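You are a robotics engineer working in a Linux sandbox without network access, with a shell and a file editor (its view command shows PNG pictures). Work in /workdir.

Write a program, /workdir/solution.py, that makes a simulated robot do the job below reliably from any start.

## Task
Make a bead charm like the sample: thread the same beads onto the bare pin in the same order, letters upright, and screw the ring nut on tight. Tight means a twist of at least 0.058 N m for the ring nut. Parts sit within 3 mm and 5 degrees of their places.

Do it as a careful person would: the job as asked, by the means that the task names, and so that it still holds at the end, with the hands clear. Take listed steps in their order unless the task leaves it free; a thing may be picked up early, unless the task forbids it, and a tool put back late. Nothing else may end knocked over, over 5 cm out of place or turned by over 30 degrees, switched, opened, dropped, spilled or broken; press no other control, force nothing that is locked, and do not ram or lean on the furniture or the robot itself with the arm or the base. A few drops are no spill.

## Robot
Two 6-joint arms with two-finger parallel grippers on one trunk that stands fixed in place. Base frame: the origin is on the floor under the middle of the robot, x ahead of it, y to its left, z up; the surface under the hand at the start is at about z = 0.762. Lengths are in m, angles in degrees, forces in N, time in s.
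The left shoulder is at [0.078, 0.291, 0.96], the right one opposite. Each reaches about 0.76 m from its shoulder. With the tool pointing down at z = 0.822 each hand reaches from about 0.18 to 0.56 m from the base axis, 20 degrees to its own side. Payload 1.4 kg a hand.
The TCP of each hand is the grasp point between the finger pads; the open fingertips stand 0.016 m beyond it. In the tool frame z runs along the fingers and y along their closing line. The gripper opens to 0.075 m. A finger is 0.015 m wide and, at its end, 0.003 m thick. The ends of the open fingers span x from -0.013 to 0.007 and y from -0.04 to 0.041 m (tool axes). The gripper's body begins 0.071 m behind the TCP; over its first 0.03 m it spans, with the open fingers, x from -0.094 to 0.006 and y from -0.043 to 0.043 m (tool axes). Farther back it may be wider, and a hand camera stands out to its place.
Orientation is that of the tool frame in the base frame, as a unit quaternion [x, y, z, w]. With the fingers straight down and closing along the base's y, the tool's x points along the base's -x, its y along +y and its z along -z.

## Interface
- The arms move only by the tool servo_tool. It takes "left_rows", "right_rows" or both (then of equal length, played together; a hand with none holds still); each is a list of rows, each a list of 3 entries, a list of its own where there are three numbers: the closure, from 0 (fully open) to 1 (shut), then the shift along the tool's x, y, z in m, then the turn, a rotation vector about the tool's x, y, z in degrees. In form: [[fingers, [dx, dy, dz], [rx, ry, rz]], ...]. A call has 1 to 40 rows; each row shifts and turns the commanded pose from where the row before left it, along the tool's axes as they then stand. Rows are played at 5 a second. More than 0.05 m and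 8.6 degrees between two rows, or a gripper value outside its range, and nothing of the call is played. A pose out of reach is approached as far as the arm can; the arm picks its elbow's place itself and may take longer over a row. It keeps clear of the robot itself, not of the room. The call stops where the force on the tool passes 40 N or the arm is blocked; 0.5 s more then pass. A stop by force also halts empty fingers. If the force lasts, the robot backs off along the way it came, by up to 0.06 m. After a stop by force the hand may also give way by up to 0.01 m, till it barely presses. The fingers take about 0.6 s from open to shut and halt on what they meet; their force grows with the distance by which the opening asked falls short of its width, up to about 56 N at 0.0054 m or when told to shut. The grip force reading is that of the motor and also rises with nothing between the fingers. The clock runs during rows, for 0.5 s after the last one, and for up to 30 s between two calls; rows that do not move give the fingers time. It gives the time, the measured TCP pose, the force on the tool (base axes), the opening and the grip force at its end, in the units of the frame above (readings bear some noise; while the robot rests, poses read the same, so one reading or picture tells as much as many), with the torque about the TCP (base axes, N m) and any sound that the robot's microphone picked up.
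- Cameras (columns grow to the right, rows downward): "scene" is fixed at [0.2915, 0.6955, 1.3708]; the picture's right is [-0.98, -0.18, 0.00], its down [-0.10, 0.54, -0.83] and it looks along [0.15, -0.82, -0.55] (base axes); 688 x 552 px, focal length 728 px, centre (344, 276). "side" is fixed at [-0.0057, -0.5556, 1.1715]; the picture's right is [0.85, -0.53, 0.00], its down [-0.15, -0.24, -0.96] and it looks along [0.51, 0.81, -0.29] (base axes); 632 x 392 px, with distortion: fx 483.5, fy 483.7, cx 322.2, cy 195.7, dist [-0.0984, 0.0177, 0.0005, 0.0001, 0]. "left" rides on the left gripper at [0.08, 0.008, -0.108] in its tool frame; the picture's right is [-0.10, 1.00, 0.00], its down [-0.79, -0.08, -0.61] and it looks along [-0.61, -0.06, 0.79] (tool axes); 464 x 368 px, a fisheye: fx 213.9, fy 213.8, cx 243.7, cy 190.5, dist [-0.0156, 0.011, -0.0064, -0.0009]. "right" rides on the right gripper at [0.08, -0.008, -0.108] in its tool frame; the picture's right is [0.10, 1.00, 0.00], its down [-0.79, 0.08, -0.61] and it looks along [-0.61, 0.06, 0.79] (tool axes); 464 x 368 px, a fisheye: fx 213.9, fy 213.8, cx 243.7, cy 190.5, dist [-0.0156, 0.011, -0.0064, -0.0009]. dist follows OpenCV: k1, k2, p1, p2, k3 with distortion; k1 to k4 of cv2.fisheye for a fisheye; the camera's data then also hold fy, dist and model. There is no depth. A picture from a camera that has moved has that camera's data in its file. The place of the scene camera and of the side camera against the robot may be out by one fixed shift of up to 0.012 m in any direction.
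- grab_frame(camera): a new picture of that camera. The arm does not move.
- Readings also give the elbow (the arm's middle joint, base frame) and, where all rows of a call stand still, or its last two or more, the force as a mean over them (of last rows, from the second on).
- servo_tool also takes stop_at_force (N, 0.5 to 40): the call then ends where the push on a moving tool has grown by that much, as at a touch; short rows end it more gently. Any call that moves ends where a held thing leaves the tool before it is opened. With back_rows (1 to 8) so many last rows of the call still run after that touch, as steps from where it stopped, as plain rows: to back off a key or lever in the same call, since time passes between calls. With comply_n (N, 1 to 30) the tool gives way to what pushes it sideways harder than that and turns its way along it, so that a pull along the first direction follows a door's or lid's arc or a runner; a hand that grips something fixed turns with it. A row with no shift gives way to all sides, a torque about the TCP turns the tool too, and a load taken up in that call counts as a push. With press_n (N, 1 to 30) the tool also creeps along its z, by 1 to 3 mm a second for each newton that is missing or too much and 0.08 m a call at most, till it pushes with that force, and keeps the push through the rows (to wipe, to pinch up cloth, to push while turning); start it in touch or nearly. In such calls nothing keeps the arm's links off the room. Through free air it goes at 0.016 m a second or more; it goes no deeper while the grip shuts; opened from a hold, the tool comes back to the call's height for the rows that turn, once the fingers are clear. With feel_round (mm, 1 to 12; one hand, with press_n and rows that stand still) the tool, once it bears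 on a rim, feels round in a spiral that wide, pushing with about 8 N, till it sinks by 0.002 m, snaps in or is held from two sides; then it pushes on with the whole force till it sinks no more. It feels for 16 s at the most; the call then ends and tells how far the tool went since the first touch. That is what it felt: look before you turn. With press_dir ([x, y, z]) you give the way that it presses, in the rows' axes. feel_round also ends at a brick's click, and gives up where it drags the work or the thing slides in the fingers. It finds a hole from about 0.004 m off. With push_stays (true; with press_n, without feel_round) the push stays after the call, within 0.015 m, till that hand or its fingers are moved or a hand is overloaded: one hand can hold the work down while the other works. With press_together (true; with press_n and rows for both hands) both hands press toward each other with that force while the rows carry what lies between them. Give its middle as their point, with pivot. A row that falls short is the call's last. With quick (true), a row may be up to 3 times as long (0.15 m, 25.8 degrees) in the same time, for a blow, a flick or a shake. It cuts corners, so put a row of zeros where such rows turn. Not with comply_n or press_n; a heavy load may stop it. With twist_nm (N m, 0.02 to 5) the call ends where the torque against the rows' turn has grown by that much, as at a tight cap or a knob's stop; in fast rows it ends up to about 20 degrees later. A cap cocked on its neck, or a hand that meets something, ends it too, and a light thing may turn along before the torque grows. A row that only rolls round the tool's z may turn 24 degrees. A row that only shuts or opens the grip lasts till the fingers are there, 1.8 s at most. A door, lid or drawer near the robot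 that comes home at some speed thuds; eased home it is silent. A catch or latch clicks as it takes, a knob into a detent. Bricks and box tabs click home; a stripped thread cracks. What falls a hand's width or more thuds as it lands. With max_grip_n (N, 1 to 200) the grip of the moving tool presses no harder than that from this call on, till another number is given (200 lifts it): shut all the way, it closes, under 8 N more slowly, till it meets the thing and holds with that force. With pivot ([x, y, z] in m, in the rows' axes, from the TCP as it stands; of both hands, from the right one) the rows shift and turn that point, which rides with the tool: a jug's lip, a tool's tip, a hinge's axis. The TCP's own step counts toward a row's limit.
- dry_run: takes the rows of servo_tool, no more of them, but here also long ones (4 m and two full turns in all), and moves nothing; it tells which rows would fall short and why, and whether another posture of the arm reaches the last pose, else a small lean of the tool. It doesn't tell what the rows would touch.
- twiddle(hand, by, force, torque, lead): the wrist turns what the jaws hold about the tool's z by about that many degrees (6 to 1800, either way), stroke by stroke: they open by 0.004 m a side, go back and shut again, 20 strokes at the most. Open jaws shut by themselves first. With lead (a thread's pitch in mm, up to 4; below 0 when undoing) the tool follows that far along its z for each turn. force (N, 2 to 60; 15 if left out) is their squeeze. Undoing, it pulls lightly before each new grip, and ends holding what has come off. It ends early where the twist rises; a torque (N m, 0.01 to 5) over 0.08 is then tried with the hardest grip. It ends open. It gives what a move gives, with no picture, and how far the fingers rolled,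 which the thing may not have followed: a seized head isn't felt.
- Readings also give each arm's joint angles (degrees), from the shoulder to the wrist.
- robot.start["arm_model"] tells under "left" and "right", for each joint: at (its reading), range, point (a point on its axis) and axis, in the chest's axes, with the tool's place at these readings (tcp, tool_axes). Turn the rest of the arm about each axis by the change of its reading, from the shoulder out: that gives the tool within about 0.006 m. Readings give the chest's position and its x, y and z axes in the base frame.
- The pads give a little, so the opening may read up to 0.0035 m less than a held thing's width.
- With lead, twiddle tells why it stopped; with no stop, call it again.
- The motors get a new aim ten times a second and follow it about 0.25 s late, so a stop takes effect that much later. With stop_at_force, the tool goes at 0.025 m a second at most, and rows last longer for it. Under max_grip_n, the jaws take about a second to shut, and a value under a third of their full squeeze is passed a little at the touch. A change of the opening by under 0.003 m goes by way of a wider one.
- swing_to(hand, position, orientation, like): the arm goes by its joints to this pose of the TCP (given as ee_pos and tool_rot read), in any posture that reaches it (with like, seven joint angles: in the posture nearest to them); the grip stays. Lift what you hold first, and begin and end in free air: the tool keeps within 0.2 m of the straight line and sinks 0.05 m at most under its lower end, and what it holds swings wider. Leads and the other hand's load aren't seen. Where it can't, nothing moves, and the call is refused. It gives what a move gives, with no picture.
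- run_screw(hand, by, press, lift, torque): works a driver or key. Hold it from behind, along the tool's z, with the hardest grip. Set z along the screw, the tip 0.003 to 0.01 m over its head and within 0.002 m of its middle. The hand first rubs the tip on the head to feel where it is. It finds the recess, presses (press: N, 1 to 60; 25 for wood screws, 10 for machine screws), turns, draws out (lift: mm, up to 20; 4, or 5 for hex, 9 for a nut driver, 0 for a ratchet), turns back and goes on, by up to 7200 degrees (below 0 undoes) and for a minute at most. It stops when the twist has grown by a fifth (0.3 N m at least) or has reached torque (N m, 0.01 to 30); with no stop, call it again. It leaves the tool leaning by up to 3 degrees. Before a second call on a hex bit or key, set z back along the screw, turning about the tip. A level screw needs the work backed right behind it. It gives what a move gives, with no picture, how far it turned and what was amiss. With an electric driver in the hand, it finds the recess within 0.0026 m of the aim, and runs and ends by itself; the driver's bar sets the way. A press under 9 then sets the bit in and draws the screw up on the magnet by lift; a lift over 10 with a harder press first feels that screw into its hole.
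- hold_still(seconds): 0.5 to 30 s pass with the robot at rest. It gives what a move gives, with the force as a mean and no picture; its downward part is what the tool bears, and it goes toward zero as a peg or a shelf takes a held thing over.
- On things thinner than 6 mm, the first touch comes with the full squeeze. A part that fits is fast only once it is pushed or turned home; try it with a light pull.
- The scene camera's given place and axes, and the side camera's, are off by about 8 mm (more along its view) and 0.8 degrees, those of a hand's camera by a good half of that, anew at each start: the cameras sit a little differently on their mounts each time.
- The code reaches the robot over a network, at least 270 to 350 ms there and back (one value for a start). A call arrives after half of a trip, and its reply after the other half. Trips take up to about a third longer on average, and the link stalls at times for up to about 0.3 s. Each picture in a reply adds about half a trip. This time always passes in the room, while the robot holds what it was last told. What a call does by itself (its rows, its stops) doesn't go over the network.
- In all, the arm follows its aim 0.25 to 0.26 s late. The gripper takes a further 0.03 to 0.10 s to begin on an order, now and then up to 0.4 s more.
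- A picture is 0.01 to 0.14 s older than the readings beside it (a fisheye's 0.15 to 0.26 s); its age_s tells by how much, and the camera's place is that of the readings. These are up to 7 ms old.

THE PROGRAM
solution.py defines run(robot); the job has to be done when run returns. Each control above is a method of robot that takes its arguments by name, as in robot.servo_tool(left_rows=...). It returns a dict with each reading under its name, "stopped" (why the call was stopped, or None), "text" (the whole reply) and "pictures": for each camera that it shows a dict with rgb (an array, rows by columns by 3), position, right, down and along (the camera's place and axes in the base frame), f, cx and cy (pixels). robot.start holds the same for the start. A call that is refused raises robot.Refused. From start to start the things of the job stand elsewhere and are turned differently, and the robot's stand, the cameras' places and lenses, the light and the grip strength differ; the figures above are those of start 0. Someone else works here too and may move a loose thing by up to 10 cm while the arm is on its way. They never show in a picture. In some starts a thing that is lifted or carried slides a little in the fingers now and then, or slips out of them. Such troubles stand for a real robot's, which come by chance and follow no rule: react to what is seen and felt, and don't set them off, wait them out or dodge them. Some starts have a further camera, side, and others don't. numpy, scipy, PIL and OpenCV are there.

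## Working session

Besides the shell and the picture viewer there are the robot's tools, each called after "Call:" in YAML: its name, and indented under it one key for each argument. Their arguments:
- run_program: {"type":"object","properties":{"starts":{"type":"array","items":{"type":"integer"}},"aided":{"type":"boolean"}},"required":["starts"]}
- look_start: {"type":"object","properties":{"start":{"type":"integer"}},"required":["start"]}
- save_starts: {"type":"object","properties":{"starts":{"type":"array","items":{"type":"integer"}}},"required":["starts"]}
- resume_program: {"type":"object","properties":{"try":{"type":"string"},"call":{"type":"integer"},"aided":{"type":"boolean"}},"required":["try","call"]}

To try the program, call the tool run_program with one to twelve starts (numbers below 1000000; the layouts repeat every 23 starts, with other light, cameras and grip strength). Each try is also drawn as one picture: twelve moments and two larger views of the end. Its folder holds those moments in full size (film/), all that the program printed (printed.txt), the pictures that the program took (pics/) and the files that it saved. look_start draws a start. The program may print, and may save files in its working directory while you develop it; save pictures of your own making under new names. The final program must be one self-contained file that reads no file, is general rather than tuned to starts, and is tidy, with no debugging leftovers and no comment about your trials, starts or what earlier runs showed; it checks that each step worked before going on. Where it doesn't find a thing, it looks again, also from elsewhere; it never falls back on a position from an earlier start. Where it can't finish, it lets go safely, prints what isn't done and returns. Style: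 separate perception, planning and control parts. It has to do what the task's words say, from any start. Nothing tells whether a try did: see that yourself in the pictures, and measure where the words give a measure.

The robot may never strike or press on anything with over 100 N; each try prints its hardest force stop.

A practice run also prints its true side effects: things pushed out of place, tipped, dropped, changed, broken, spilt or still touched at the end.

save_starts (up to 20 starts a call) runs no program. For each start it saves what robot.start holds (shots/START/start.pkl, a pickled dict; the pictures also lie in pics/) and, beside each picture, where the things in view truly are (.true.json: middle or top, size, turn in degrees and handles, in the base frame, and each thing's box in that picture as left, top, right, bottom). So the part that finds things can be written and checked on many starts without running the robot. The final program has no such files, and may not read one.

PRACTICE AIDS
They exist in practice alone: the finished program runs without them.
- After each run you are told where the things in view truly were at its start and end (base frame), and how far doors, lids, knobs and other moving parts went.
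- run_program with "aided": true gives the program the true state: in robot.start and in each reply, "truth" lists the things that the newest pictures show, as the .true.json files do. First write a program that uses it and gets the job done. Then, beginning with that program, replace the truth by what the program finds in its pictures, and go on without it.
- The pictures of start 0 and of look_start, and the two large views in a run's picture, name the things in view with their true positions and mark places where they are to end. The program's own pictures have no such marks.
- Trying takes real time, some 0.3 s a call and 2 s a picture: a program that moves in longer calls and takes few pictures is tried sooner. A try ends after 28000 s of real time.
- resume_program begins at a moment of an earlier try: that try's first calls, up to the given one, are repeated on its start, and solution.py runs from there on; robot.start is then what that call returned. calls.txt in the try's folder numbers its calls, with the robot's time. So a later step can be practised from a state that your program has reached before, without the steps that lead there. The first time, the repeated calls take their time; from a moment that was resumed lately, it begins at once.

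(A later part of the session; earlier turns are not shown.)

```bash
cd /workdir && cat src/40_plan.py
```

```text
# ======================================================================================
# Planning
# ======================================================================================

def hand_balls(opening):
    """Balls that fill the hand, as rows of x, y, z and radius in tool axes; the finger ends come first."""
    balls = []
    for z, count in ((14, 3), (10, 3), (5, 4), (-1, 4), (-8, 4), (-17, 4), (-28, 4), (-42, 5), (-55, 5)):
        back, thickness = (np.interp(-z * MM, -FINGER_Z, row) for row in (FINGER_BACK, FINGER_THICKNESS))
        radius = thickness / 2 + 0.4 * MM
        balls += [(x, side * (opening + thickness) / 2, z * MM, radius) for side in (1, -1)
                  for x in np.linspace(FINGER_FRONT - radius, back + radius, count)]
    body = [(x, y, -75, 12) for x in np.linspace(-86, -2, 5) for y in (-34, 0, 34)]
    body += [(-44, 0, z, 32) for z in (-105, -135, -170)] + [(-82, 0, -97, 15), (-90, 0, -175, 32), (80, 0, -108, 24)]
    body += [(x, 0, -118, 12) for x in (-4, 16, 36, 56)]
    return np.vstack([balls, MM * np.array(body)])


FINGER_END_BALLS = 28


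def arm_balls(arm, joints):
    """A few big balls that fill a whole arm and leave a margin round it."""
    hand, pivots, _ = arm.chain(joints)
    in_hand = MM * np.array([(0, 0, 0, 45), (-15, 0, -25, 55), (-45, 0, -65, 75), (-44, 0, -125, 70), (-70, 0, -175, 80), (60, 0, -112, 50)])
    links = np.vstack([np.linspace(pivots[3], pivots[2], 4), np.linspace(pivots[2], pivots[1], 4)[1:]])
    return np.vstack([np.c_[hand.apply(in_hand[:, :3]), in_hand[:, 3]], np.c_[links, np.full(len(links), 70 * MM)]])


def resting_joints(arm):
    """Where an idle arm waits; the left one, which has room beside it, swings outward."""
    azimuth = 50 if arm.linkage.base[1] > 0 else -5
    return arm.joints(Pose(np.r_[(arm.linkage.base + 0.22 * level(azimuth))[:2], CRUISE_Z], tool_frame(azimuth, 15)))


class Obstacles:
    """All that stands in the way but one thing: upright posts (x, y, radius, top), slabs of any outline, and the arms.

    An arm is taken to be resting unless `postures` gives its joint readings.
    """

    def __init__(self, scene, but=None, postures=()):
        postures = {arm: resting_joints(arm) for arm in scene.gauge.arms} | dict(postures)
        self.other_arm = {arm: np.float32(arm_balls(other, postures[other])) for arm, other in permutations(postures)}
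        pin, sample_foot = scene.tip.place[:2], scene.sample[:2]
        posts = [(*sample_foot, 50 * MM, TABLE_Z + 28 * MM), (*sample_foot, 15 * MM, TABLE_Z + 213 * MM),
                 (*pin, 34 * MM, TABLE_Z + 18 * MM), (*pin, 13 * MM, COLLAR_Z)]
        if but is not scene.tip:
            posts += [(*pin, 13 * MM, scene.stack_top[2] + NUT.height * bool(scene.nut_height)), (*pin, 4 * MM, PIN_TIP_Z)]
        posts += [(*thing.mark.place[:2], 12 * MM, thing.pose.p[2] + thing.kind.shape.depth(thing.R))
                  for thing in scene.things if thing is not but]
        self.posts = np.float32(posts)
        self.is_tall = self.posts[:, 3] > TABLE_Z + 60 * MM
        x = np.float32(chart_points(0)[..., 0])
        on_table = distance_to((scene.clutter < 0) & (x > x[scene.clutter > 0].min() + 12 * MM))
        is_on_board = isinstance(but, Thing) and scene.ground(but.mark.place) == BOARD_Z
        self.slabs = [(scene.board - MM, BOARD_Z + (-4 if is_on_board else 1) * MM), (on_table - 12 * MM, TABLE_Z + 55 * MM), (x - STAND_FRONT, STAND_TOP)]

    def gaps(self, arm, centres, radii):
        """The least gap from a set of an arm's balls to the tall posts, to the low ones, to each slab and to the other arm."""
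        centres = centres.astype(np.float32)
        x, y, z = (centres[..., k, None] for k in range(3))
        beside = np.hypot(x - self.posts[:, 0], y - self.posts[:, 1]) - self.posts[:, 2]
        to_posts = self._distance(beside, z - self.posts[:, 3])
        distances = [to_posts[..., self.is_tall].min(-1), to_posts[..., ~self.is_tall].min(-1)]
        distances += [self._distance(look_up(outline, centres), z[..., 0] - top) for outline, top in self.slabs]
        balls = self.other_arm[arm]
        distances.append((np.sqrt((x - balls[:, 0]) ** 2 + (y - balls[:, 1]) ** 2 + (z - balls[:, 2]) ** 2) - balls[:, 3]).min(-1))
        return np.stack([(distance - radii).min(-1) for distance in distances], -1)

    @staticmethod
    def _distance(beside, above):
        return np.hypot(np.maximum(beside, 0), np.maximum(above, 0)) + np.minimum(np.maximum(beside, above), 0)

    def arm_gaps(self, arm, joints, opening, load=None):
        """Gaps of the finger ends, and of the rest of the arm with its load, for a stack of joint readings."""
        hand, pivots, _ = arm.chain(joints)
        balls = hand_balls(opening)
        if load is not None:
            balls = np.vstack([balls, load])
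        links = [pivots[:, 4], pivots[:, 3]] + [pivots[:, 3] + share * (pivots[:, 2] - pivots[:, 3]) for share in (0.2, 0.4, 0.6)]
        centres = np.concatenate([hand.apply(balls[:, :3]), np.stack(links, 1)], axis=1)
        radii = np.r_[balls[:, 3], [42 * MM] * len(links)]
        ends, rest = np.s_[:FINGER_END_BALLS], np.s_[FINGER_END_BALLS:]
        above_table = (centres[:, rest, 2] - radii[rest]).min(1) - TABLE_Z
        return self.gaps(arm, centres[:, ends], radii[ends]), np.c_[self.gaps(arm, centres[:, rest], radii[rest]), above_table]


def shortfall(value, wanted):
    return np.maximum(1 - value / wanted, 0) ** 2


def plan_route(arm, obstacles, start, goal, opening, load=None):
    """Waypoints in joint readings that lead clear of everything from start to goal."""
    def detours(joints):
        pose = arm.hand(joints)
        azimuth, high = azimuth_of(pose), np.r_[pose.p[:2], max(pose.p[2], CRUISE_Z)]
        poses = [pose.shifted(lift * UP) for lift in (0.05, 0.12)] + [pose.shifted(0.03 * UP - 0.08 * pose.axis)]
        poses += [Pose(high, R) for R in (pose.R, tool_frame(azimuth, 35), tool_frame(joints[0], 55))]
        poses += [Pose(np.r_[(arm.linkage.base + out * level(joints[0]))[:2], z], tool_frame(joints[0], lean))
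                  for out, z, lean in ((0.22, CRUISE_Z, 15), (0.35, CRUISE_Z + 0.04, 40))]
        return [joints] + [q for q in map(arm.joints, poses) if arm.linkage.leeway(q) > 2]

    ends = arm.hand(np.array([start, goal])).p
    gaps_at_ends = np.hstack(obstacles.arm_gaps(arm, np.array([start, goal]), opening, load))

    def cost(a, b):
        span = np.abs(b - a).max()
        path = np.linspace(a, b, int(span / 2) + 2)
        gaps = np.hstack(obstacles.arm_gaps(arm, path, opening, load))
        from_ends = np.linalg.norm(arm.hand(path).p[:, None] - ends, axis=-1)
        wanted = np.minimum((0.8 * gaps_at_ends - MM + 0.2 * from_ends[..., None]).min(1), 45 * MM)
        return span / 100 + np.sum(np.maximum(wanted - gaps, 0).max(0) ** 2) / (7 * MM) ** 2

    direct = cost(start, goal)
    if direct < np.abs(goal - start).max() / 100 + 0.1:
        return [goal]
    firsts = sorted(((cost(start, q), q) for q in detours(start)), key=lambda pair: pair[0])
    lasts = sorted(((cost(q, goal), q) for q in detours(goal)), key=lambda pair: pair[0])
    best, route = direct, [goal]
    for (to_first, first), (from_last, last) in product(firsts, lasts):
        if to_first + from_last + np.abs(last - first).max() / 100 < best:
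            total = to_first + cost(first, last) + from_last
            if total < best:
                best, route = total, [first, last, goal]
    return route


def pinch_point(lean, height):
    """The middle of the pads at so much above their lowest corner, in the axes of a leaning tool."""
    R = tool_frame(0, lean)
    outline = (np.c_[np.r_[FINGER_FRONT, FINGER_FRONT, FINGER_BACK[:5]], np.zeros(7), np.r_[-0.03, FINGER_Z[0], FINGER_Z[:5]]]) @ R.T
    lowest = np.argmin(outline[:, 2])
    z = outline[lowest, 2] + height
    near, far = outline[:lowest + 1][::-1], outline[lowest:]
    return np.array([(np.interp(z, near[:, 2], near[:, 0]) + np.interp(z, far[:, 2], far[:, 0])) / 2, 0, z]) @ R


def posture_costs(arm, obstacles, poses, opening, gap=12 * MM, leeway=5.0):
    """For a stack of hand poses, how near each comes to obstacles, to joint limits and to the other arm's side."""
    joints = arm.joints(poses)
    (ends, rest), left = obstacles.arm_gaps(arm, joints, opening), arm.linkage.leeway(joints)
    across = -np.sign(arm.linkage.base[1]) * (poses.p - 0.15 * poses.axis)[:, 1]
    to_tall = np.minimum(ends[:, 0] + 10 * MM, rest[:, 0])
    risks = (shortfall(ends[:, 1:], 5 * MM).sum(1) + shortfall(rest[:, 1:], gap).sum(1) + 3 * shortfall(to_tall, 30 * MM)
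             + 4 * shortfall(to_tall, 12 * MM) + shortfall(left, leeway) + 5 * (left < 0))
    return 10 * risks + (np.maximum(across - 0.1, 0) / 0.04) ** 2 + (wrap(azimuth_of(poses) - joints[:, 0]) / 130) ** 2


def sight_costs(arm, obstacles, poses, point):
    """For a stack of hand poses, how much stands between the camera and a point."""
    eyes = (poses @ arm.mount).p
    line = point + (eyes - point)[:, None] * np.linspace(0.15, 0.95, 12)[:, None]
    return np.minimum(5 * shortfall(obstacles.gaps(arm, line, 0)[:, :-1].min(1), 8 * MM), 15)


def viewing_poses(arm, point, azimuths, slopes, distances, dips=16):
    """Hand poses whose camera looks down on a point at some slopes, and has it so many degrees below the picture's middle."""
    R, slopes = tool_frame(azimuths, 52 + dips - slopes), np.radians(slopes)[..., None]
    eyes = point + np.asarray(distances)[..., None] * (np.sin(slopes) * UP - np.cos(slopes) * level(azimuths))
    return Pose(eyes - R @ arm.mount.p, R)


def plan_views(arms, obstacles, point, slope):
    """Arms and hand poses from which a camera looks down on a point at some slope, from ever new sides."""
    azimuths, options = np.arange(-120, 121, 15), []
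    for arm in arms:
        poses = viewing_poses(arm, point, azimuths, slope, 0.22)
        costs = posture_costs(arm, obstacles, poses, FULL_OPENING, 25 * MM) + sight_costs(arm, obstacles, poses, point + 20 * MM * UP)
        options += [(cost, azimuths[k], arm, poses[k]) for k, cost in enumerate(costs) if cost < 20]
    while options:
        _, azimuth, arm, pose = min(options, key=itemgetter(0))
        options = [option for option in options if abs(option[1] - azimuth) > 40]
        yield arm, pose


def plan_watching(arm, obstacles, tip, azimuth):
    """Poses, best first, from which a hand watches the pin's tip from aside while the other one works from an azimuth."""
    grid = np.meshgrid(np.arange(40, 121, 8), (17, 24, 31), np.arange(0.19, 0.31, 0.02), (0, 10, 20))
    asides, slopes, distances, dips = (axis.ravel() for axis in grid)
    poses = viewing_poses(arm, tip, azimuth - np.sign(arm.linkage.base[1]) * asides, slopes, distances, dips)
    costs = posture_costs(arm, obstacles, poses, FULL_OPENING, 15 * MM, 8) + sight_costs(arm, obstacles, poses, tip + 20 * MM * UP)
    costs += ((asides - 65) / 25) ** 2 + ((slopes - 22) / 12) ** 2 + ((distances - 0.17) / 0.06) ** 2 + ((dips - 10) / 25) ** 2
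    while True:
        best = np.argmin(costs)
        yield poses[best]
        costs += 3 * (np.abs(asides - asides[best]) < 12) + 3 * (distances < distances[best] + 0.01)


def lean_against(hole):
    """How far the fingers lean from a part's own downward direction, given its hole's direction in the tool's axes."""
    return np.degrees(np.arctan2(-hole[..., 0], -hole[..., 2]))


def right_way_up(shape, inside):
    """A held part's pose, taken the other way up where that makes no difference and suits threading."""
    flip = shape.is_round and not -35 < lean_against(inside.axis) <= 145
    return Pose(inside.p, inside.R @ turn(EX, 180 * flip))


def plan_threading(arm, obstacles, tip, shape, inside):
    """The best pose of a hand that holds a part upright with its foot on the pin's tip, and its cost."""
    lean = lean_against(inside.axis)
    parts = Pose(np.tile(tip - shape.foot, (36, 1)), turn(UP, np.arange(0, 360, 10)))
    poses = parts @ inside.inverse()
    costs = posture_costs(arm, obstacles, poses, shape.width + 20 * MM, 25 * MM, 12)
    costs += (wrap(azimuth_of(poses) - heading(tip - arm.linkage.base)) / 40) ** 2
    costs += ((lean - 36) / 22) ** 2 + (max(29 - lean, lean - 80, 0) / 2) ** 2
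    return poses[np.argmin(costs)], costs.min()


def hover_pose(load, point, azimuth):
    """The pose of a hand at some azimuth that holds its load upright with its foot on a point."""
    R = tool_frame(azimuth, lean_against(load.inside.axis))
    R = shortest_turn(R @ load.inside.axis, UP) @ R
    return Pose(point - R @ load.foot, R)


def regrasp_costs(shape, holes):
    """For a part about to be let go with its hole in these directions: the risk of that, and the work then left."""
    tilts = np.degrees(np.arccos(np.clip(np.abs(holes[..., 2]) if shape.is_round else holes[..., 2], -1, 1)))
    points_back = 0 if shape.is_round else (np.degrees(np.arctan2(holes[..., 1], holes[..., 0])) / 80) ** 4
    lying = 6 + points_back + (np.abs(tilts - 90) / 18) ** 4
    return np.minimum((tilts / 18) ** 4, lying if shape is not DISC else np.inf)


LEANS, ROLLS = np.arange(-25, 51, 5), (-20, -10, 0, 10, 20)
SQUARE, REGRASP_COST = 12, 14


def plan_set_down(arm, scene, shape, inside, near):
    """A hand pose that puts a held part down on a free spot, as nearly upright as the hand can."""
    obstacles = Obstacles(scene)
    spots = chart_points(TABLE_Z + 8 * MM)[::8, ::8].reshape(-1, 3)
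    room = np.minimum(np.delete(obstacles.gaps(arm, spots[:, None], 0), 2, axis=1).min(1), np.abs(look_up(scene.board, spots)))
    handy = np.array([0.42, 0.12 * np.sign(arm.linkage.base[1]), spots[0, 2]])
    badness = 20 * shortfall(room, 50 * MM) + np.sum((spots - handy) ** 2 + 0.3 * (spots - near) ** 2, axis=1) / 0.1 ** 2
    azimuths, leans = (grid.ravel() for grid in np.meshgrid(np.arange(-135, 136, 15), LEANS))
    R, options = tool_frame(azimuths, leans), []
    solid = np.vstack([inside.apply(shape.points), finger_sections(shape.width, FINGER_Z).reshape(-1, 3)])
    for spot in np.argsort(badness)[:4]:
        heights = scene.ground(spots[spot]) + MM - (R[:, 2] @ solid.T).min(1)
        poses = Pose(np.c_[(spots[spot] - R @ inside.p)[:, :2], heights], R)
        costs = badness[spot] + posture_costs(arm, obstacles, poses, shape.width + 14 * MM) + regrasp_costs(shape, R @ inside.axis)
        options.append((costs.min(), poses[np.argmin(costs)]))
    return min(options, key=itemgetter(0))[1]


@dataclass(eq=False)
class Grasp:
    """An arm, its hand's pose at a part, the part's pose and its width between the fingers; only a square grasp can thread."""
    arm: ArmModel
    pose: Pose
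    part: Pose
    width: float
    is_square: bool
    cost: float

    @property
    def opening(self):
        return opening_for(self.width)

    def likeness(self, arm, poses):
        """From 0 to 1, how much an arm's poses are like this grasp."""
        turns, shifts = np.linalg.norm(to_rotvec(poses.R @ self.pose.R.T), axis=-1), np.linalg.norm(poses.p - self.pose.p, axis=-1)
        return (arm is self.arm) * np.exp(-(turns / 20) ** 2 - (shifts / (20 * MM)) ** 2)

    def brought_to(self, thing):
        """The same grasp for the part as it is now known to lie."""
        shape = thing.kind.shape
        spin = 0 if shape.is_round else to_rotvec(thing.R @ self.part.R.T)[2]
        handle, new_handle = self.part.apply(shape.handle), thing.pose.apply(shape.handle)
        return replace(self, pose=self.pose.turned(turn(UP, spin), handle).shifted(new_handle - handle), part=thing.pose)


def opening_for(width):
    return max(width + 14 * MM, 22 * MM)


def gripped(shape, inside):
    """How a part lies in the tool's axes once the pads have centred and squared it."""
    if shape.is_round:
        R = tool_frame(0, lean_against(inside.axis)).T
    else:
        R = shortest_turn(max(np.r_[inside.R.T, -inside.R.T], key=itemgetter(1)), EY) @ inside.R
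    handle = inside.apply(shape.handle) * (1, 0, 1)
    return right_way_up(shape, Pose(handle - R @ shape.handle, R))


def closing_lines(shape, R, room):
    """The ways to close the fingers on a part whose handle has so much room under it, cheapest first.

    Each is a cost, an azimuth, a roll, how far the pads reach below the handle, the part's width, and whether the grip is square.
    """
    ways, gripped_points = [], shape.points if shape.wire is None else shape.points[shape.points[:, 2] > -1.5 * MM]
    for azimuth, roll in product(heading(stood_up(R)[:, 0]) + np.arange(0, 360, 10), ROLLS):
        line = tool_frame(azimuth, 0, roll)[:, 1] @ R
        askew = np.degrees(np.arccos(min(norm(line[:2]) if shape.is_round else np.abs(line[:2]).max(), 1)))
        width = np.ptp(gripped_points @ line)
        depth = min(room - 1.7 * MM - opening_for(width) / 2 * np.sin(np.radians(abs(roll))), 0.72 * room, 8.2 * MM)
        cost = (askew / 8) ** 2 if askew < SQUARE else 2 + (min(askew, 30) / 20) ** 2
        cost += (roll / 12) ** 2 + 20 * shortfall(depth, 4.3 * MM) + 7 * (shape is NUT and width > 10 * MM)
        ways.append((cost, azimuth, roll, depth, width, askew < SQUARE))
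    return sorted(ways, key=lambda way: way[0] + REGRASP_COST * (not way[-1]))


LOOK_HEIGHT, NEAR_HEIGHT = 45 * MM, 20 * MM


def plan_grasp(arms, scene, thing, like=None, unlike=()):
    """The cheapest way to take a thing, counting what follows, and staying close to one grasp and away from others."""
    shape, obstacles, at_pin = thing.kind.shape, Obstacles(scene, thing), Obstacles(scene, scene.tip)
    handle, put_downs = thing.pose.apply(shape.handle), tool_frame(np.array([[-110], [110]]), LEANS).reshape(-1, 3, 3)
    leans, heights, best = np.arange(20, 91, 7), (0, NEAR_HEIGHT, LOOK_HEIGHT), None
    threading = {arm: [plan_threading(arm, at_pin, scene.tip.place, shape, Pose(np.zeros(3), tool_frame(0, lean).T))[1]
                       for lean in leans] for arm in arms}
    for (cost, azimuth, roll, depth, width, is_square), arm in product(closing_lines(shape, thing.R, handle[2] - scene.ground(handle)), arms):
        if best and cost + REGRASP_COST * (not is_square) > best.cost:
            break
        R, pinches = tool_frame(azimuth, LEANS, roll), np.array([pinch_point(lean, depth) for lean in LEANS])
        poses = Pose(handle - (R @ pinches[..., None])[..., 0], R)
        holes = np.array([right_way_up(shape, pose.inverse() @ thing.pose).axis for pose in poses])
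        later = REGRASP_COST + regrasp_costs(shape, holes @ put_downs.transpose(0, 2, 1)).min(0)
        at_once = np.interp(lean_against(holes), leans, threading[arm], np.inf, np.inf) if is_square else np.inf
        costs = cost + np.minimum(at_once, later) + np.minimum(((LEANS - 35) / 14) ** 2, 2.5)
        costs += sum(10 * other.likeness(arm, poses) for other in unlike) + (6 - 6 * like.likeness(arm, poses) if like else 0)
        costs += np.mean([sight_costs(arm, obstacles, poses.shifted(z * UP), handle) for z in heights], axis=0)
        costs += np.max([posture_costs(arm, obstacles, poses.shifted(z * UP), opening_for(width)) for z in heights], axis=0)
        if not best or costs.min() < best.cost:
            best = Grasp(arm, poses[np.argmin(costs)], thing.pose, width, is_square, costs.min())
    return best


class HoleSearch:
    """Where to set a part down on the pin's tip next, as a level offset from the best estimate of the right place."""
    OFFSETS = MM * np.mgrid[-9:9.1:0.4, -4:4.1:0.4].reshape(2, -1).T
    SPREAD, CATCH = np.array([2.0, 0.7]) * MM, 1.3 * MM

    def __init__(self, azimuth, earlier_hits):
        usual = np.sum(np.reshape(earlier_hits, (-1, 3)), axis=0) * (1, 1, 0) / (len(earlier_hits) + 0.7)
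        self.offsets = usual + np.c_[self.OFFSETS, np.zeros(len(self.OFFSETS))] @ turn(UP, azimuth).T
        self.odds = (1 + np.sum((self.OFFSETS / self.SPREAD) ** 2, axis=1) / 4) ** -3

    def _caught(self, offset):
        return np.exp(-(np.linalg.norm((self.offsets - offset)[:, :2], axis=1) / self.CATCH) ** 4)

    def best(self):
        return max(self.offsets, key=lambda offset: self._caught(offset) @ self.odds)

    def missed(self, offset):
        self.odds = self.odds * (1 - 0.85 * self._caught(offset))


STROKE_LEAN, STROKE_OPENING = 45, 40 * MM


def stroke_pose(ring, azimuth):
    """The pose of a hand that holds the nut's ring, whose middle is given, from some azimuth."""
    R = tool_frame(azimuth, STROKE_LEAN)
    return Pose(ring - R @ pinch_point(STROKE_LEAN, 8.2 * MM), R)


def plan_strokes(arm, obstacles, ring):
    """The lowest and the highest azimuth between which a hand can swing round the nut."""
    azimuths = np.round(heading(ring - arm.linkage.base)) + np.arange(-80, 81, 2)
    fine = posture_costs(arm, obstacles, stroke_pose(ring, azimuths), STROKE_OPENING, 25 * MM, 8) < 1.5
    runs, count = ndimage.label(fine)
    if not count:
        return azimuths[40], azimuths[40]
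    return azimuths[runs == 1 + np.argmax(np.bincount(runs)[1:])][[0, -1]]
```

```bash
cd /workdir && cat src/50_control.py; cat dev/log.py dev/trace.py dev/e11.py
```

```text
# ======================================================================================
# Control
# ======================================================================================

def read_pose(reply, side):
    return Pose(np.array(reply[f"{side}_ee_pos"]), Rotation.from_quat(reply[f"{side}_tool_rot"]).as_matrix())


class Setback(Exception):
    """A step has failed in a way that a new attempt may mend."""


@dataclass(eq=False)
class Load:
    """A part in a hand: its pose in the tool's axes and the grasp that took it."""
    kind: Kind
    inside: Pose
    grasp: Grasp

    @property
    def foot(self):
        return self.inside.apply(self.kind.shape.foot)

    @property
    def ball(self):
        return np.r_[self.inside.p, self.kind.shape.radius]


class Hand:
    """Moves one hand to true poses, making up for the arm's errors and for the friction in its joints."""
    FRICTION = np.array([0.17, 0.8, 0.55, 0.85, 0.45, 0.3])
    SLACK = np.array([0.12, 0.7, 0.3, 0.6, 0.3, 0.2])
    ROW_SHIFT, ROW_TURN, CALL_ROWS = 0.04, 7.0, 40
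    TOUCH = 5.5

    def __init__(self, robot, side, gauge):
        self.robot, self.side, self.gauge = robot, side, gauge
        start = robot.start
        self.linkage = Linkage(np.array(start["chest position"]) + (0.06, 0.3 * SIDES[side], 0))
        camera = View(start["pictures"][side], FULL_OPENING).pose
        self.model = gauge.add_arm(self.linkage, read_pose(start, side).inverse() @ camera)
        self.reply = start
        self.joints = self.linkage.joints(read_pose(start, side))
        self.lead = np.zeros(6)
        self.play = np.zeros(6)
        self.closure = 0.0
        self.load = None

    @property
    def pose(self):
        return self.model.hand(self.joints, self.play)

    @property
    def opening(self):
        return self.reply[f"{self.side}_opening"]

    @property
    def holds(self):
        """Whether the fingers stand as far apart as their load is wide."""
        width = self.load.grasp.width
        if not self.load.grasp.is_square:
            return 2 * MM < self.opening < width + 5 * MM
        return max(width - 5 * MM, 0.5 * width) < self.opening < width + 3 * MM

    @property
    def bears_down(self):
        """Whether the hand presses on something under it."""
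        return self.reply[f"{self.side}_contact_force"][2] > self.TOUCH

    def _note(self, reply, commanded):
        """Take in a reply; `lead` is how far each joint's command stands ahead of it."""
        joints = self.linkage.joints(read_pose(reply, self.side))
        self.play = self.play * np.exp(-(joints - self.joints) ** 2 / 15 ** 2)
        self.reply, self.joints = reply, joints
        self.lead = np.clip(commanded - joints, -self.FRICTION, self.FRICTION) * (not reply["stopped"])

    def _steps(self, commands):
        """The shifts and turns from each joint command to the next, and their lengths in rows."""
        poses = self.linkage.tool(commands)
        steps = poses[:-1].inverse() @ poses[1:]
        turns = to_rotvec(steps.R)
        return steps.p, turns, np.maximum(np.linalg.norm(steps.p, axis=1) / self.ROW_SHIFT,
                                          np.linalg.norm(turns, axis=1) / self.ROW_TURN)

    def _play(self, commands, **options):
        """Send joint commands, one to a row where they fit; gives why the arm stopped early, or None."""
        commands = np.vstack([self.joints + self.lead, commands])
        splits = (self._steps(commands)[2] / 1.15).astype(int) + 1
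        commands = np.vstack([commands[0]] + [np.linspace(a, b, n + 1)[1:] for a, b, n in zip(commands, commands[1:], splits)])
        for first in range(0, len(commands) - 1, self.CALL_ROWS):
            chunk = commands[first:first + self.CALL_ROWS + 1]
            rows = [[self.closure, shift.tolist(), rotation.tolist()] for shift, rotation, _ in zip(*self._steps(chunk))]
            reply = self.robot.servo_tool(**{f"{self.side}_rows": rows}, **options)
            self._note(reply, chunk[-1])
            if reply["stopped"]:
                return reply["stopped"]
        return None

    def follow(self, path, speed=1.0, **options):
        """Run through a dense path of joint readings, easing in and out."""
        path = np.vstack([self.joints, path])
        along = np.r_[0, np.cumsum(self._steps(path)[2] / speed + 1e-9)]
        ramp = [share for share in (0.15, 0.5) if along[-1] > 4 * share]
        shares = np.r_[ramp[1:], np.ones(max(int(np.ceil(along[-1] - sum(ramp + ramp[1:]))), 1)), ramp[::-1]]
        marks = np.r_[0, np.cumsum(shares)] * along[-1] / shares.sum()
        aims = np.column_stack([np.interp(marks, along, column) for column in path.T])
        leads, anchor = [self.lead], aims[0]
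        for aim in aims[1:]:
            moved = np.abs(aim - anchor) > 0.15
            leads.append(np.where(moved, np.sign(aim - anchor) * self.FRICTION, leads[-1]))
            anchor = np.where(moved, aim, anchor)
        return self._play((aims + leads)[1:], **options)

    def travel(self, waypoints, **options):
        """Go through waypoints given as joint readings."""
        corners = np.vstack([self.joints, waypoints])
        return self.follow(np.vstack([np.linspace(a, b, 20)[1:] for a, b in zip(corners, corners[1:])]), **options)

    def move(self, target, **options):
        """Take the hand to a true pose along a straight line."""
        line = self.pose.toward(target, np.linspace(0, 1, 12)[1:])
        return self.follow(self.model.joints(line, self.play), **options)

    def step_joints(self, change, rows=1, **options):
        """Turn some joints a little and leave the others at rest in their friction."""
        slack = self.SLACK * np.sign(change)
        lead = np.where(change * (self.lead - slack) < 0, slack, self.lead)
        return self._play(self.joints + lead + np.linspace(0, change, rows + 1)[1:], **options)

    def nudge(self, point, target, across, along, tries=7):
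        """Bring a point that rides with the hand near a target, using as few of the three big joints as will do."""
        weights = 1 / np.array([across, across, along])
        for left in range(tries, -1, -1):
            hand, pivots, axes = self.model.chain(self.joints, self.play)
            error = (target - hand.apply(point)) * weights
            arrived = norm(error[:2]) < 1 and abs(error[2]) < 1
            if arrived or not left or self.bears_down:
                return arrived
            slopes = (np.cross(np.radians(axes), hand.apply(point) - pivots) * weights).T
            choices = [np.linalg.pinv(slopes * (used + (0, 0, 0))) @ error for used in product((0, 1), repeat=3) if any(used)]
            change = min(choices, key=lambda c: norm(slopes @ c - error) ** 2 + 0.3 * np.sum(np.abs(c) > 1e-6))
            self.step_joints(change.round(6))

    def ease_off(self):
        """Stop pressing on what is under the hand."""
        for _ in range(4):
            if self.bears_down:
                self.step_joints(-0.05 * np.eye(6)[1])

    def sink(self, point, to_height, rows=3):
        """Lower a point that rides with the hand by the shoulder alone, which keeps it on a smooth line."""
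        place = self.pose.apply(point)
        angle = np.degrees((place[2] - to_height) / norm((place - self.linkage.base)[:2]))
        return self.step_joints(angle * np.eye(6)[1], rows)

    def aim_fingers(self, opening):
        """Have the fingers go to an opening during the next move."""
        self.closure = float(np.clip(1 - opening / FULL_OPENING, 0, 1))

    def set_fingers(self, opening, rows=4, **options):
        self.aim_fingers(opening)
        self._play([self.joints + self.lead] * rows, **options)

    def shoot(self):
        view = View(self.robot.grab_frame(camera=self.side)["pictures"][self.side], self.opening)
        shot = Shot(self.model, view, self.joints, self.play)
        shot.refresh()
        return shot




import pickle as _pickle
np.set_printoptions(precision=4, suppress=True, linewidth=170)
class Tap:
    """records every call"""
    def __init__(s, robot):
        s._r = robot; s.start = robot.start; s.Refused = robot.Refused; s.log = [('start', {}, robot.start, '')]; s.tag = ''
        s.truth = {t['name']: t for t in robot.start.get('truth', [])}
    def __getattr__(s, name):
        f = getattr(s._r, name)
        def call(**kw):
            r = f(**kw); s.log.append((name, kw, _lean(r), s.tag))
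            for t in r.get('truth', []) or []: s.truth[t['name']] = t
            return r
        return call
    def save(s):
        _pickle.dump([(n, kw, _lean(r), tag) for n, kw, r, tag in s.log], open('log.pkl', 'wb'))
def _lean(r): return dict(r, pictures={c: dict(p, rgb=None) for c, p in r.get('pictures', {}).items()})
import time as _time, traceback as _tb
_f = open('notes.txt', 'w')
TAP = None; JOB = None; _stack = []
def _fmt(x):
    if isinstance(x, np.ndarray): return ','.join('%.1f' % v for v in x.ravel())
    if isinstance(x, (float, np.floating)): return '%.2f' % x
    return str(x)
def say(*a): print(*map(_fmt, a), file=_f, flush=True)
def now(): return max(r.get('t', 0) for _, _, r, _ in TAP.log[-3:])
def tru(kind):
    t = TAP.truth.get(str(kind)); return t
def tc(kind):
    t = tru(kind); return np.array(t['centre']) if t else np.full(3, np.nan)
def tys(kind):
    t = tru(kind); return 'y%.0f t%.0f' % (t['yaw'], t['tilt']) if t else ''
def ttip(): return np.r_[tc('charm pin')[:2], PIN_TIP_Z]
def tilt_of(R): return np.degrees(np.arccos(np.clip(R[2, 2], -1, 1)))
def wrapfn(owner, name, after=None, before=None, tag=False):
    f = owner[name] if isinstance(owner, dict) else getattr(owner, name)
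    def g(*a, **k):
        if tag: _stack.append(name); TAP.tag = '/'.join(_stack)
        if before: before(*a, **k)
        try: r = f(*a, **k)
        except (Setback, Unfinished) as e:
            if not getattr(e, 'told', 0): say('!!', name, type(e).__name__, e); e.told = 1
            raise
        finally:
            if tag: _stack.pop(); TAP.tag = '/'.join(_stack)
        if after: after(r, *a, **k)
        return r
    if isinstance(owner, dict): owner[name] = g
    else: setattr(owner, name, g)
G = globals()
def _surveyed(r, job):
    sc = job.scene; say('survey t', now(), 'tip', (sc.tip.place - ttip())[:2] * 1e3, ''.join(k.letter or k.colour[0] for k in job.order), 'things', len(sc.things), 'missing', [str(k) for k in job.order + [RING_NUT] if not sc.find(k)])
def _grasp(g, arms, sc, th, like=None, un=()):
    say(' plan', 'LR'[arms.index(g.arm)], 'az %.0f lean %.0f%s eff %.0f cost %.1f' % (azimuth_of(g.pose), np.degrees(np.arcsin(g.pose.axis @ level(azimuth_of(g.pose)))), ('r%.0f' % np.degrees(np.arcsin(g.pose.R[2, 1])) if abs(g.pose.R[2, 1]) > .01 else '') + '*' * (not g.is_square), lean_against(right_way_up(th.kind.shape, g.pose.inverse() @ th.pose).axis), g.cost), 'at', th.pose.p * 1e3, 'err', (th.pose.p - tc(th.kind)) * 1e3, 'y%.0f t%.0f' % (heading(th.R[:, 0]), tilt_of(th.R)), '/', tys(th.kind), 'B', th.belief)
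_last = {}
def _held(r, shot, kind, inside, doubt=False):
    m = _fits[1:3]; P = shot.hand @ r
    if r is inside or norm(r.p - inside.p) > 1.2 * MM or angle_between(r.axis, inside.axis) > 3 or doubt:
        say('  held', 'UNSEEN' if r is inside else (r.p - inside.p) * 1e3, 'turn %.0f t%.0f' % (angle_between(r.axis, inside.axis), tilt_of(P.R)), '/', tys(kind), 'B', m[0].belief, 'cost', np.array([f.cost for f in _fits[1:]]).round(), 'ang %.0f' % angle_between(m[0].pose.axis, m[1].pose.axis), 'op', shot.view.opening * 1e3)
_fits = []
wrapfn(Patch, 'refine', lambda r, *a, **k: _fits.append(r))
def _relerr(job, hand):
    "believed minus true place of the load against the tip: depth, side, up"
    ld = hand.load; e = ((hand.pose @ ld.inside).p - job.scene.tip.place) - (tc(ld.kind) - ttip())
    return turn(UP, -azimuth_of(hand.pose)) @ e * 1e3
def _hover(r, job, hand, az, h, reach=0): say('  hover %.0f %.0f' % (az, h * 1e3), r, 'clar', _last.get('tip', 0), 'err', _relerr(job, hand), tys(hand.load.kind))
def _depth(r, job, hand):
    k = hand.load.kind; say('   depth', r * 1e3, 'true', (PIN_TIP_Z - tc(k)[2] + k.shape.height / 2) * 1e3, 'off', turn(UP, -azimuth_of(hand.pose))[:2, :2] @ (tc(k) - tc('charm pin'))[:2] * 1e3, 'pin', tys('charm pin'))
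def _ring(r, job, hand, az): say('  ring az %.0f ring %.0f' % (az, r % 180), '/ %.0f' % (tru(RING_NUT)['yaw'] % 180 if tru(RING_NUT) else -1), 'z', job.scene.nut_height * 1e3, tc(RING_NUT)[2] * 1e3, 'B', _last['track'].belief)
def _twist(r, job, hand, by, speed, tq): say('  twist by %.0f' % by, 'end %.0f' % azimuth_of(hand.pose), 'op', _last['op'], hand.opening * 1e3, 'F', hand.reply[hand.side + '_grasp_force'], (r or '')[:70][28:])
wrapfn(Job, 'survey', _surveyed, tag=True)
wrapfn(Job, 'add', before=lambda job, k: say('==', k, 't', now(), 'cpu %.0f' % _time.process_time()))
for _n in ('approach', 'pick', 'bring_to_pin', 'is_on_pin', 'thread', 'drop_bead', 'start_nut', 'tighten', 'check_charm', 'travel', 'check_load'): wrapfn(Job, _n, tag=_n not in ('travel', 'check_load'))
for _n in ('set_down', 'recover', 'look_at', 'sweep', 'jog'): wrapfn(Job, _n, before=lambda *a, n=_n: 'survey' in _stack[:1] and n == 'sweep' or say(' >', n), tag=True)
wrapfn(G, 'plan_grasp', _grasp)
def _route(r, arm, ob, start, goal, op, load=None):
    path = np.vstack([np.linspace(a, b, 30) for a, b in zip([start] + r, r)]); g = np.minimum(*[x[:, 0] for x in ob.arm_gaps(arm, path, op, load)])
    if g.min() < min(0.025, 0.8 * g[0], 0.8 * g[-1]): say('  ROUTE', len(r), np.array([g[0], g.min(), g[-1]]) * 1e3)
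wrapfn(G, 'plan_route', _route)
wrapfn(G, 'track', lambda r, *a, **k: _last.update(track=r))
wrapfn(G, 'find_pin_tip', lambda r, *a, **k: _last.update(tip=r[1]))
wrapfn(G, 'see_held', _held, lambda *a, **k: _fits.clear())
wrapfn(G, 'stack_evidence', lambda r, v, k, f: say('  stack', r, 'true z', tc(k)[2] * 1e3, tys(k)))
wrapfn(G, 'read_stack', lambda r, *a: say(' read', ''.join(k.letter or k.colour[0] for k in r[0]), r[1]))
wrapfn(G, 'plan_strokes', lambda r, *a: say(' range', np.array(r)))
wrapfn(Scene, 'inspect', lambda r, sc, shot, th: th in sc.things or say(' gone'))
wrapfn(Scene, 'follow_up', lambda r, sc, shot, th: say('  follow', r, 'err', (th.pose.p - tc(th.kind)) * 1e3, 'y%.0f t%.0f' % (heading(th.R[:, 0]), tilt_of(th.R)), 'B', _last['track'].belief))
wrapfn(Hand, 'ease_off', before=lambda h: h.bears_down and say('  TOUCH', h.reply[h.side + '_contact_force'][2]))
wrapfn(HoleSearch, 'best', lambda r, s: say('  aim', np.array([norm(r) * 1e3])))
wrapfn(Job, 'hover', _hover, tag=True)
wrapfn(Job, 'depth_on_pin', _depth, tag=True)
wrapfn(Job, 'face_ring', _ring, tag=True)
wrapfn(Job, 'twist', _twist, before=lambda job, hand, *a: _last.update(op=hand.opening * 1e3))
_run = run
def run(robot):
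    global TAP
    TAP = Tap(robot)
    try: _run(TAP)
    except Exception: say(_tb.format_exc()); print(_tb.format_exc()[-900:])
    finally: say('end t', now(), 'calls', len(TAP.log), 'cpu %.0f' % _time.process_time()); TAP.save()


def _do(job):
    job.survey(); sc = job.scene
    seed = int(abs(job.robot.start['left_ee_pos'][0]) * 1e4) % 3
    kinds = [[BEADS[0], BEADS[10], RING_NUT], [BEADS[1], BEADS[8], RING_NUT], [BEADS[3], BEADS[5], BEADS[9]]][seed]
    for kind in kinds:
        say('==', kind)
        try:
            hand = job.pick(kind)
            if hand.load.grasp.is_square and job.plan_threading(hand)[1] < 20:
                pose, _ = job.plan_threading(hand); az = azimuth_of(pose); w = job.other(hand)
                job.go(hand, pose.shifted(20 * MM * UP))
                w.aim_fingers(FULL_OPENING)
                for n, wp in enumerate(islice(plan_watching(w.model, job.obstacles(), sc.tip.place, az), 1)):
                    job.travel(w, w.model.joints(wp))
                    for h, off in ((20, (0, 0)), (13, (2, 1)), (9, (-2, -1))):
                        hand.move(hover_pose(hand.load, sc.tip.place + MM * np.r_[off, h], az), speed=0.6)
                        TAP.tag = 'pair'
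                        shot = job.check_load(hand); sc.take_in([shot]); job.settle_on_pin(hand, shot, 9 * MM)
                        TAP.tag = 'watch'; ws = job.look(w); job.settle_on_pin(w, ws, 9 * MM); TAP.tag = ''
                        DATA.append(dict(kind=(BEADS + [RING_NUT]).index(kind), inside=(hand.load.inside.p, hand.load.inside.R), hand=(hand.pose.p, hand.pose.R), opening=hand.opening, tip=sc.tip.place.copy(),
                            cams=[(s.view.pose.p, s.view.pose.R, s.arm.mount.p, s.arm.mount.R, s.view.opening) for s in (shot, ws)], pics=[dict(p, rgb=cv2.imencode('.png', np.uint8(s.view.rgb))[1]) for s, p in zip((shot, ws), [next(iter(e[2]['pictures'].values())) for e in TAP.log[-2:]])], truth=tru(kind), pin=tru('charm pin')))
                        say('  pair', h, 'err', _relerr(job, hand), 'clar', _last['tip'])
            job.set_down(hand)
        except Setback:
            job.recover()
    _pickle.dump(DATA, open('data.pkl', 'wb'))
DATA = []
Job.do = _do
```

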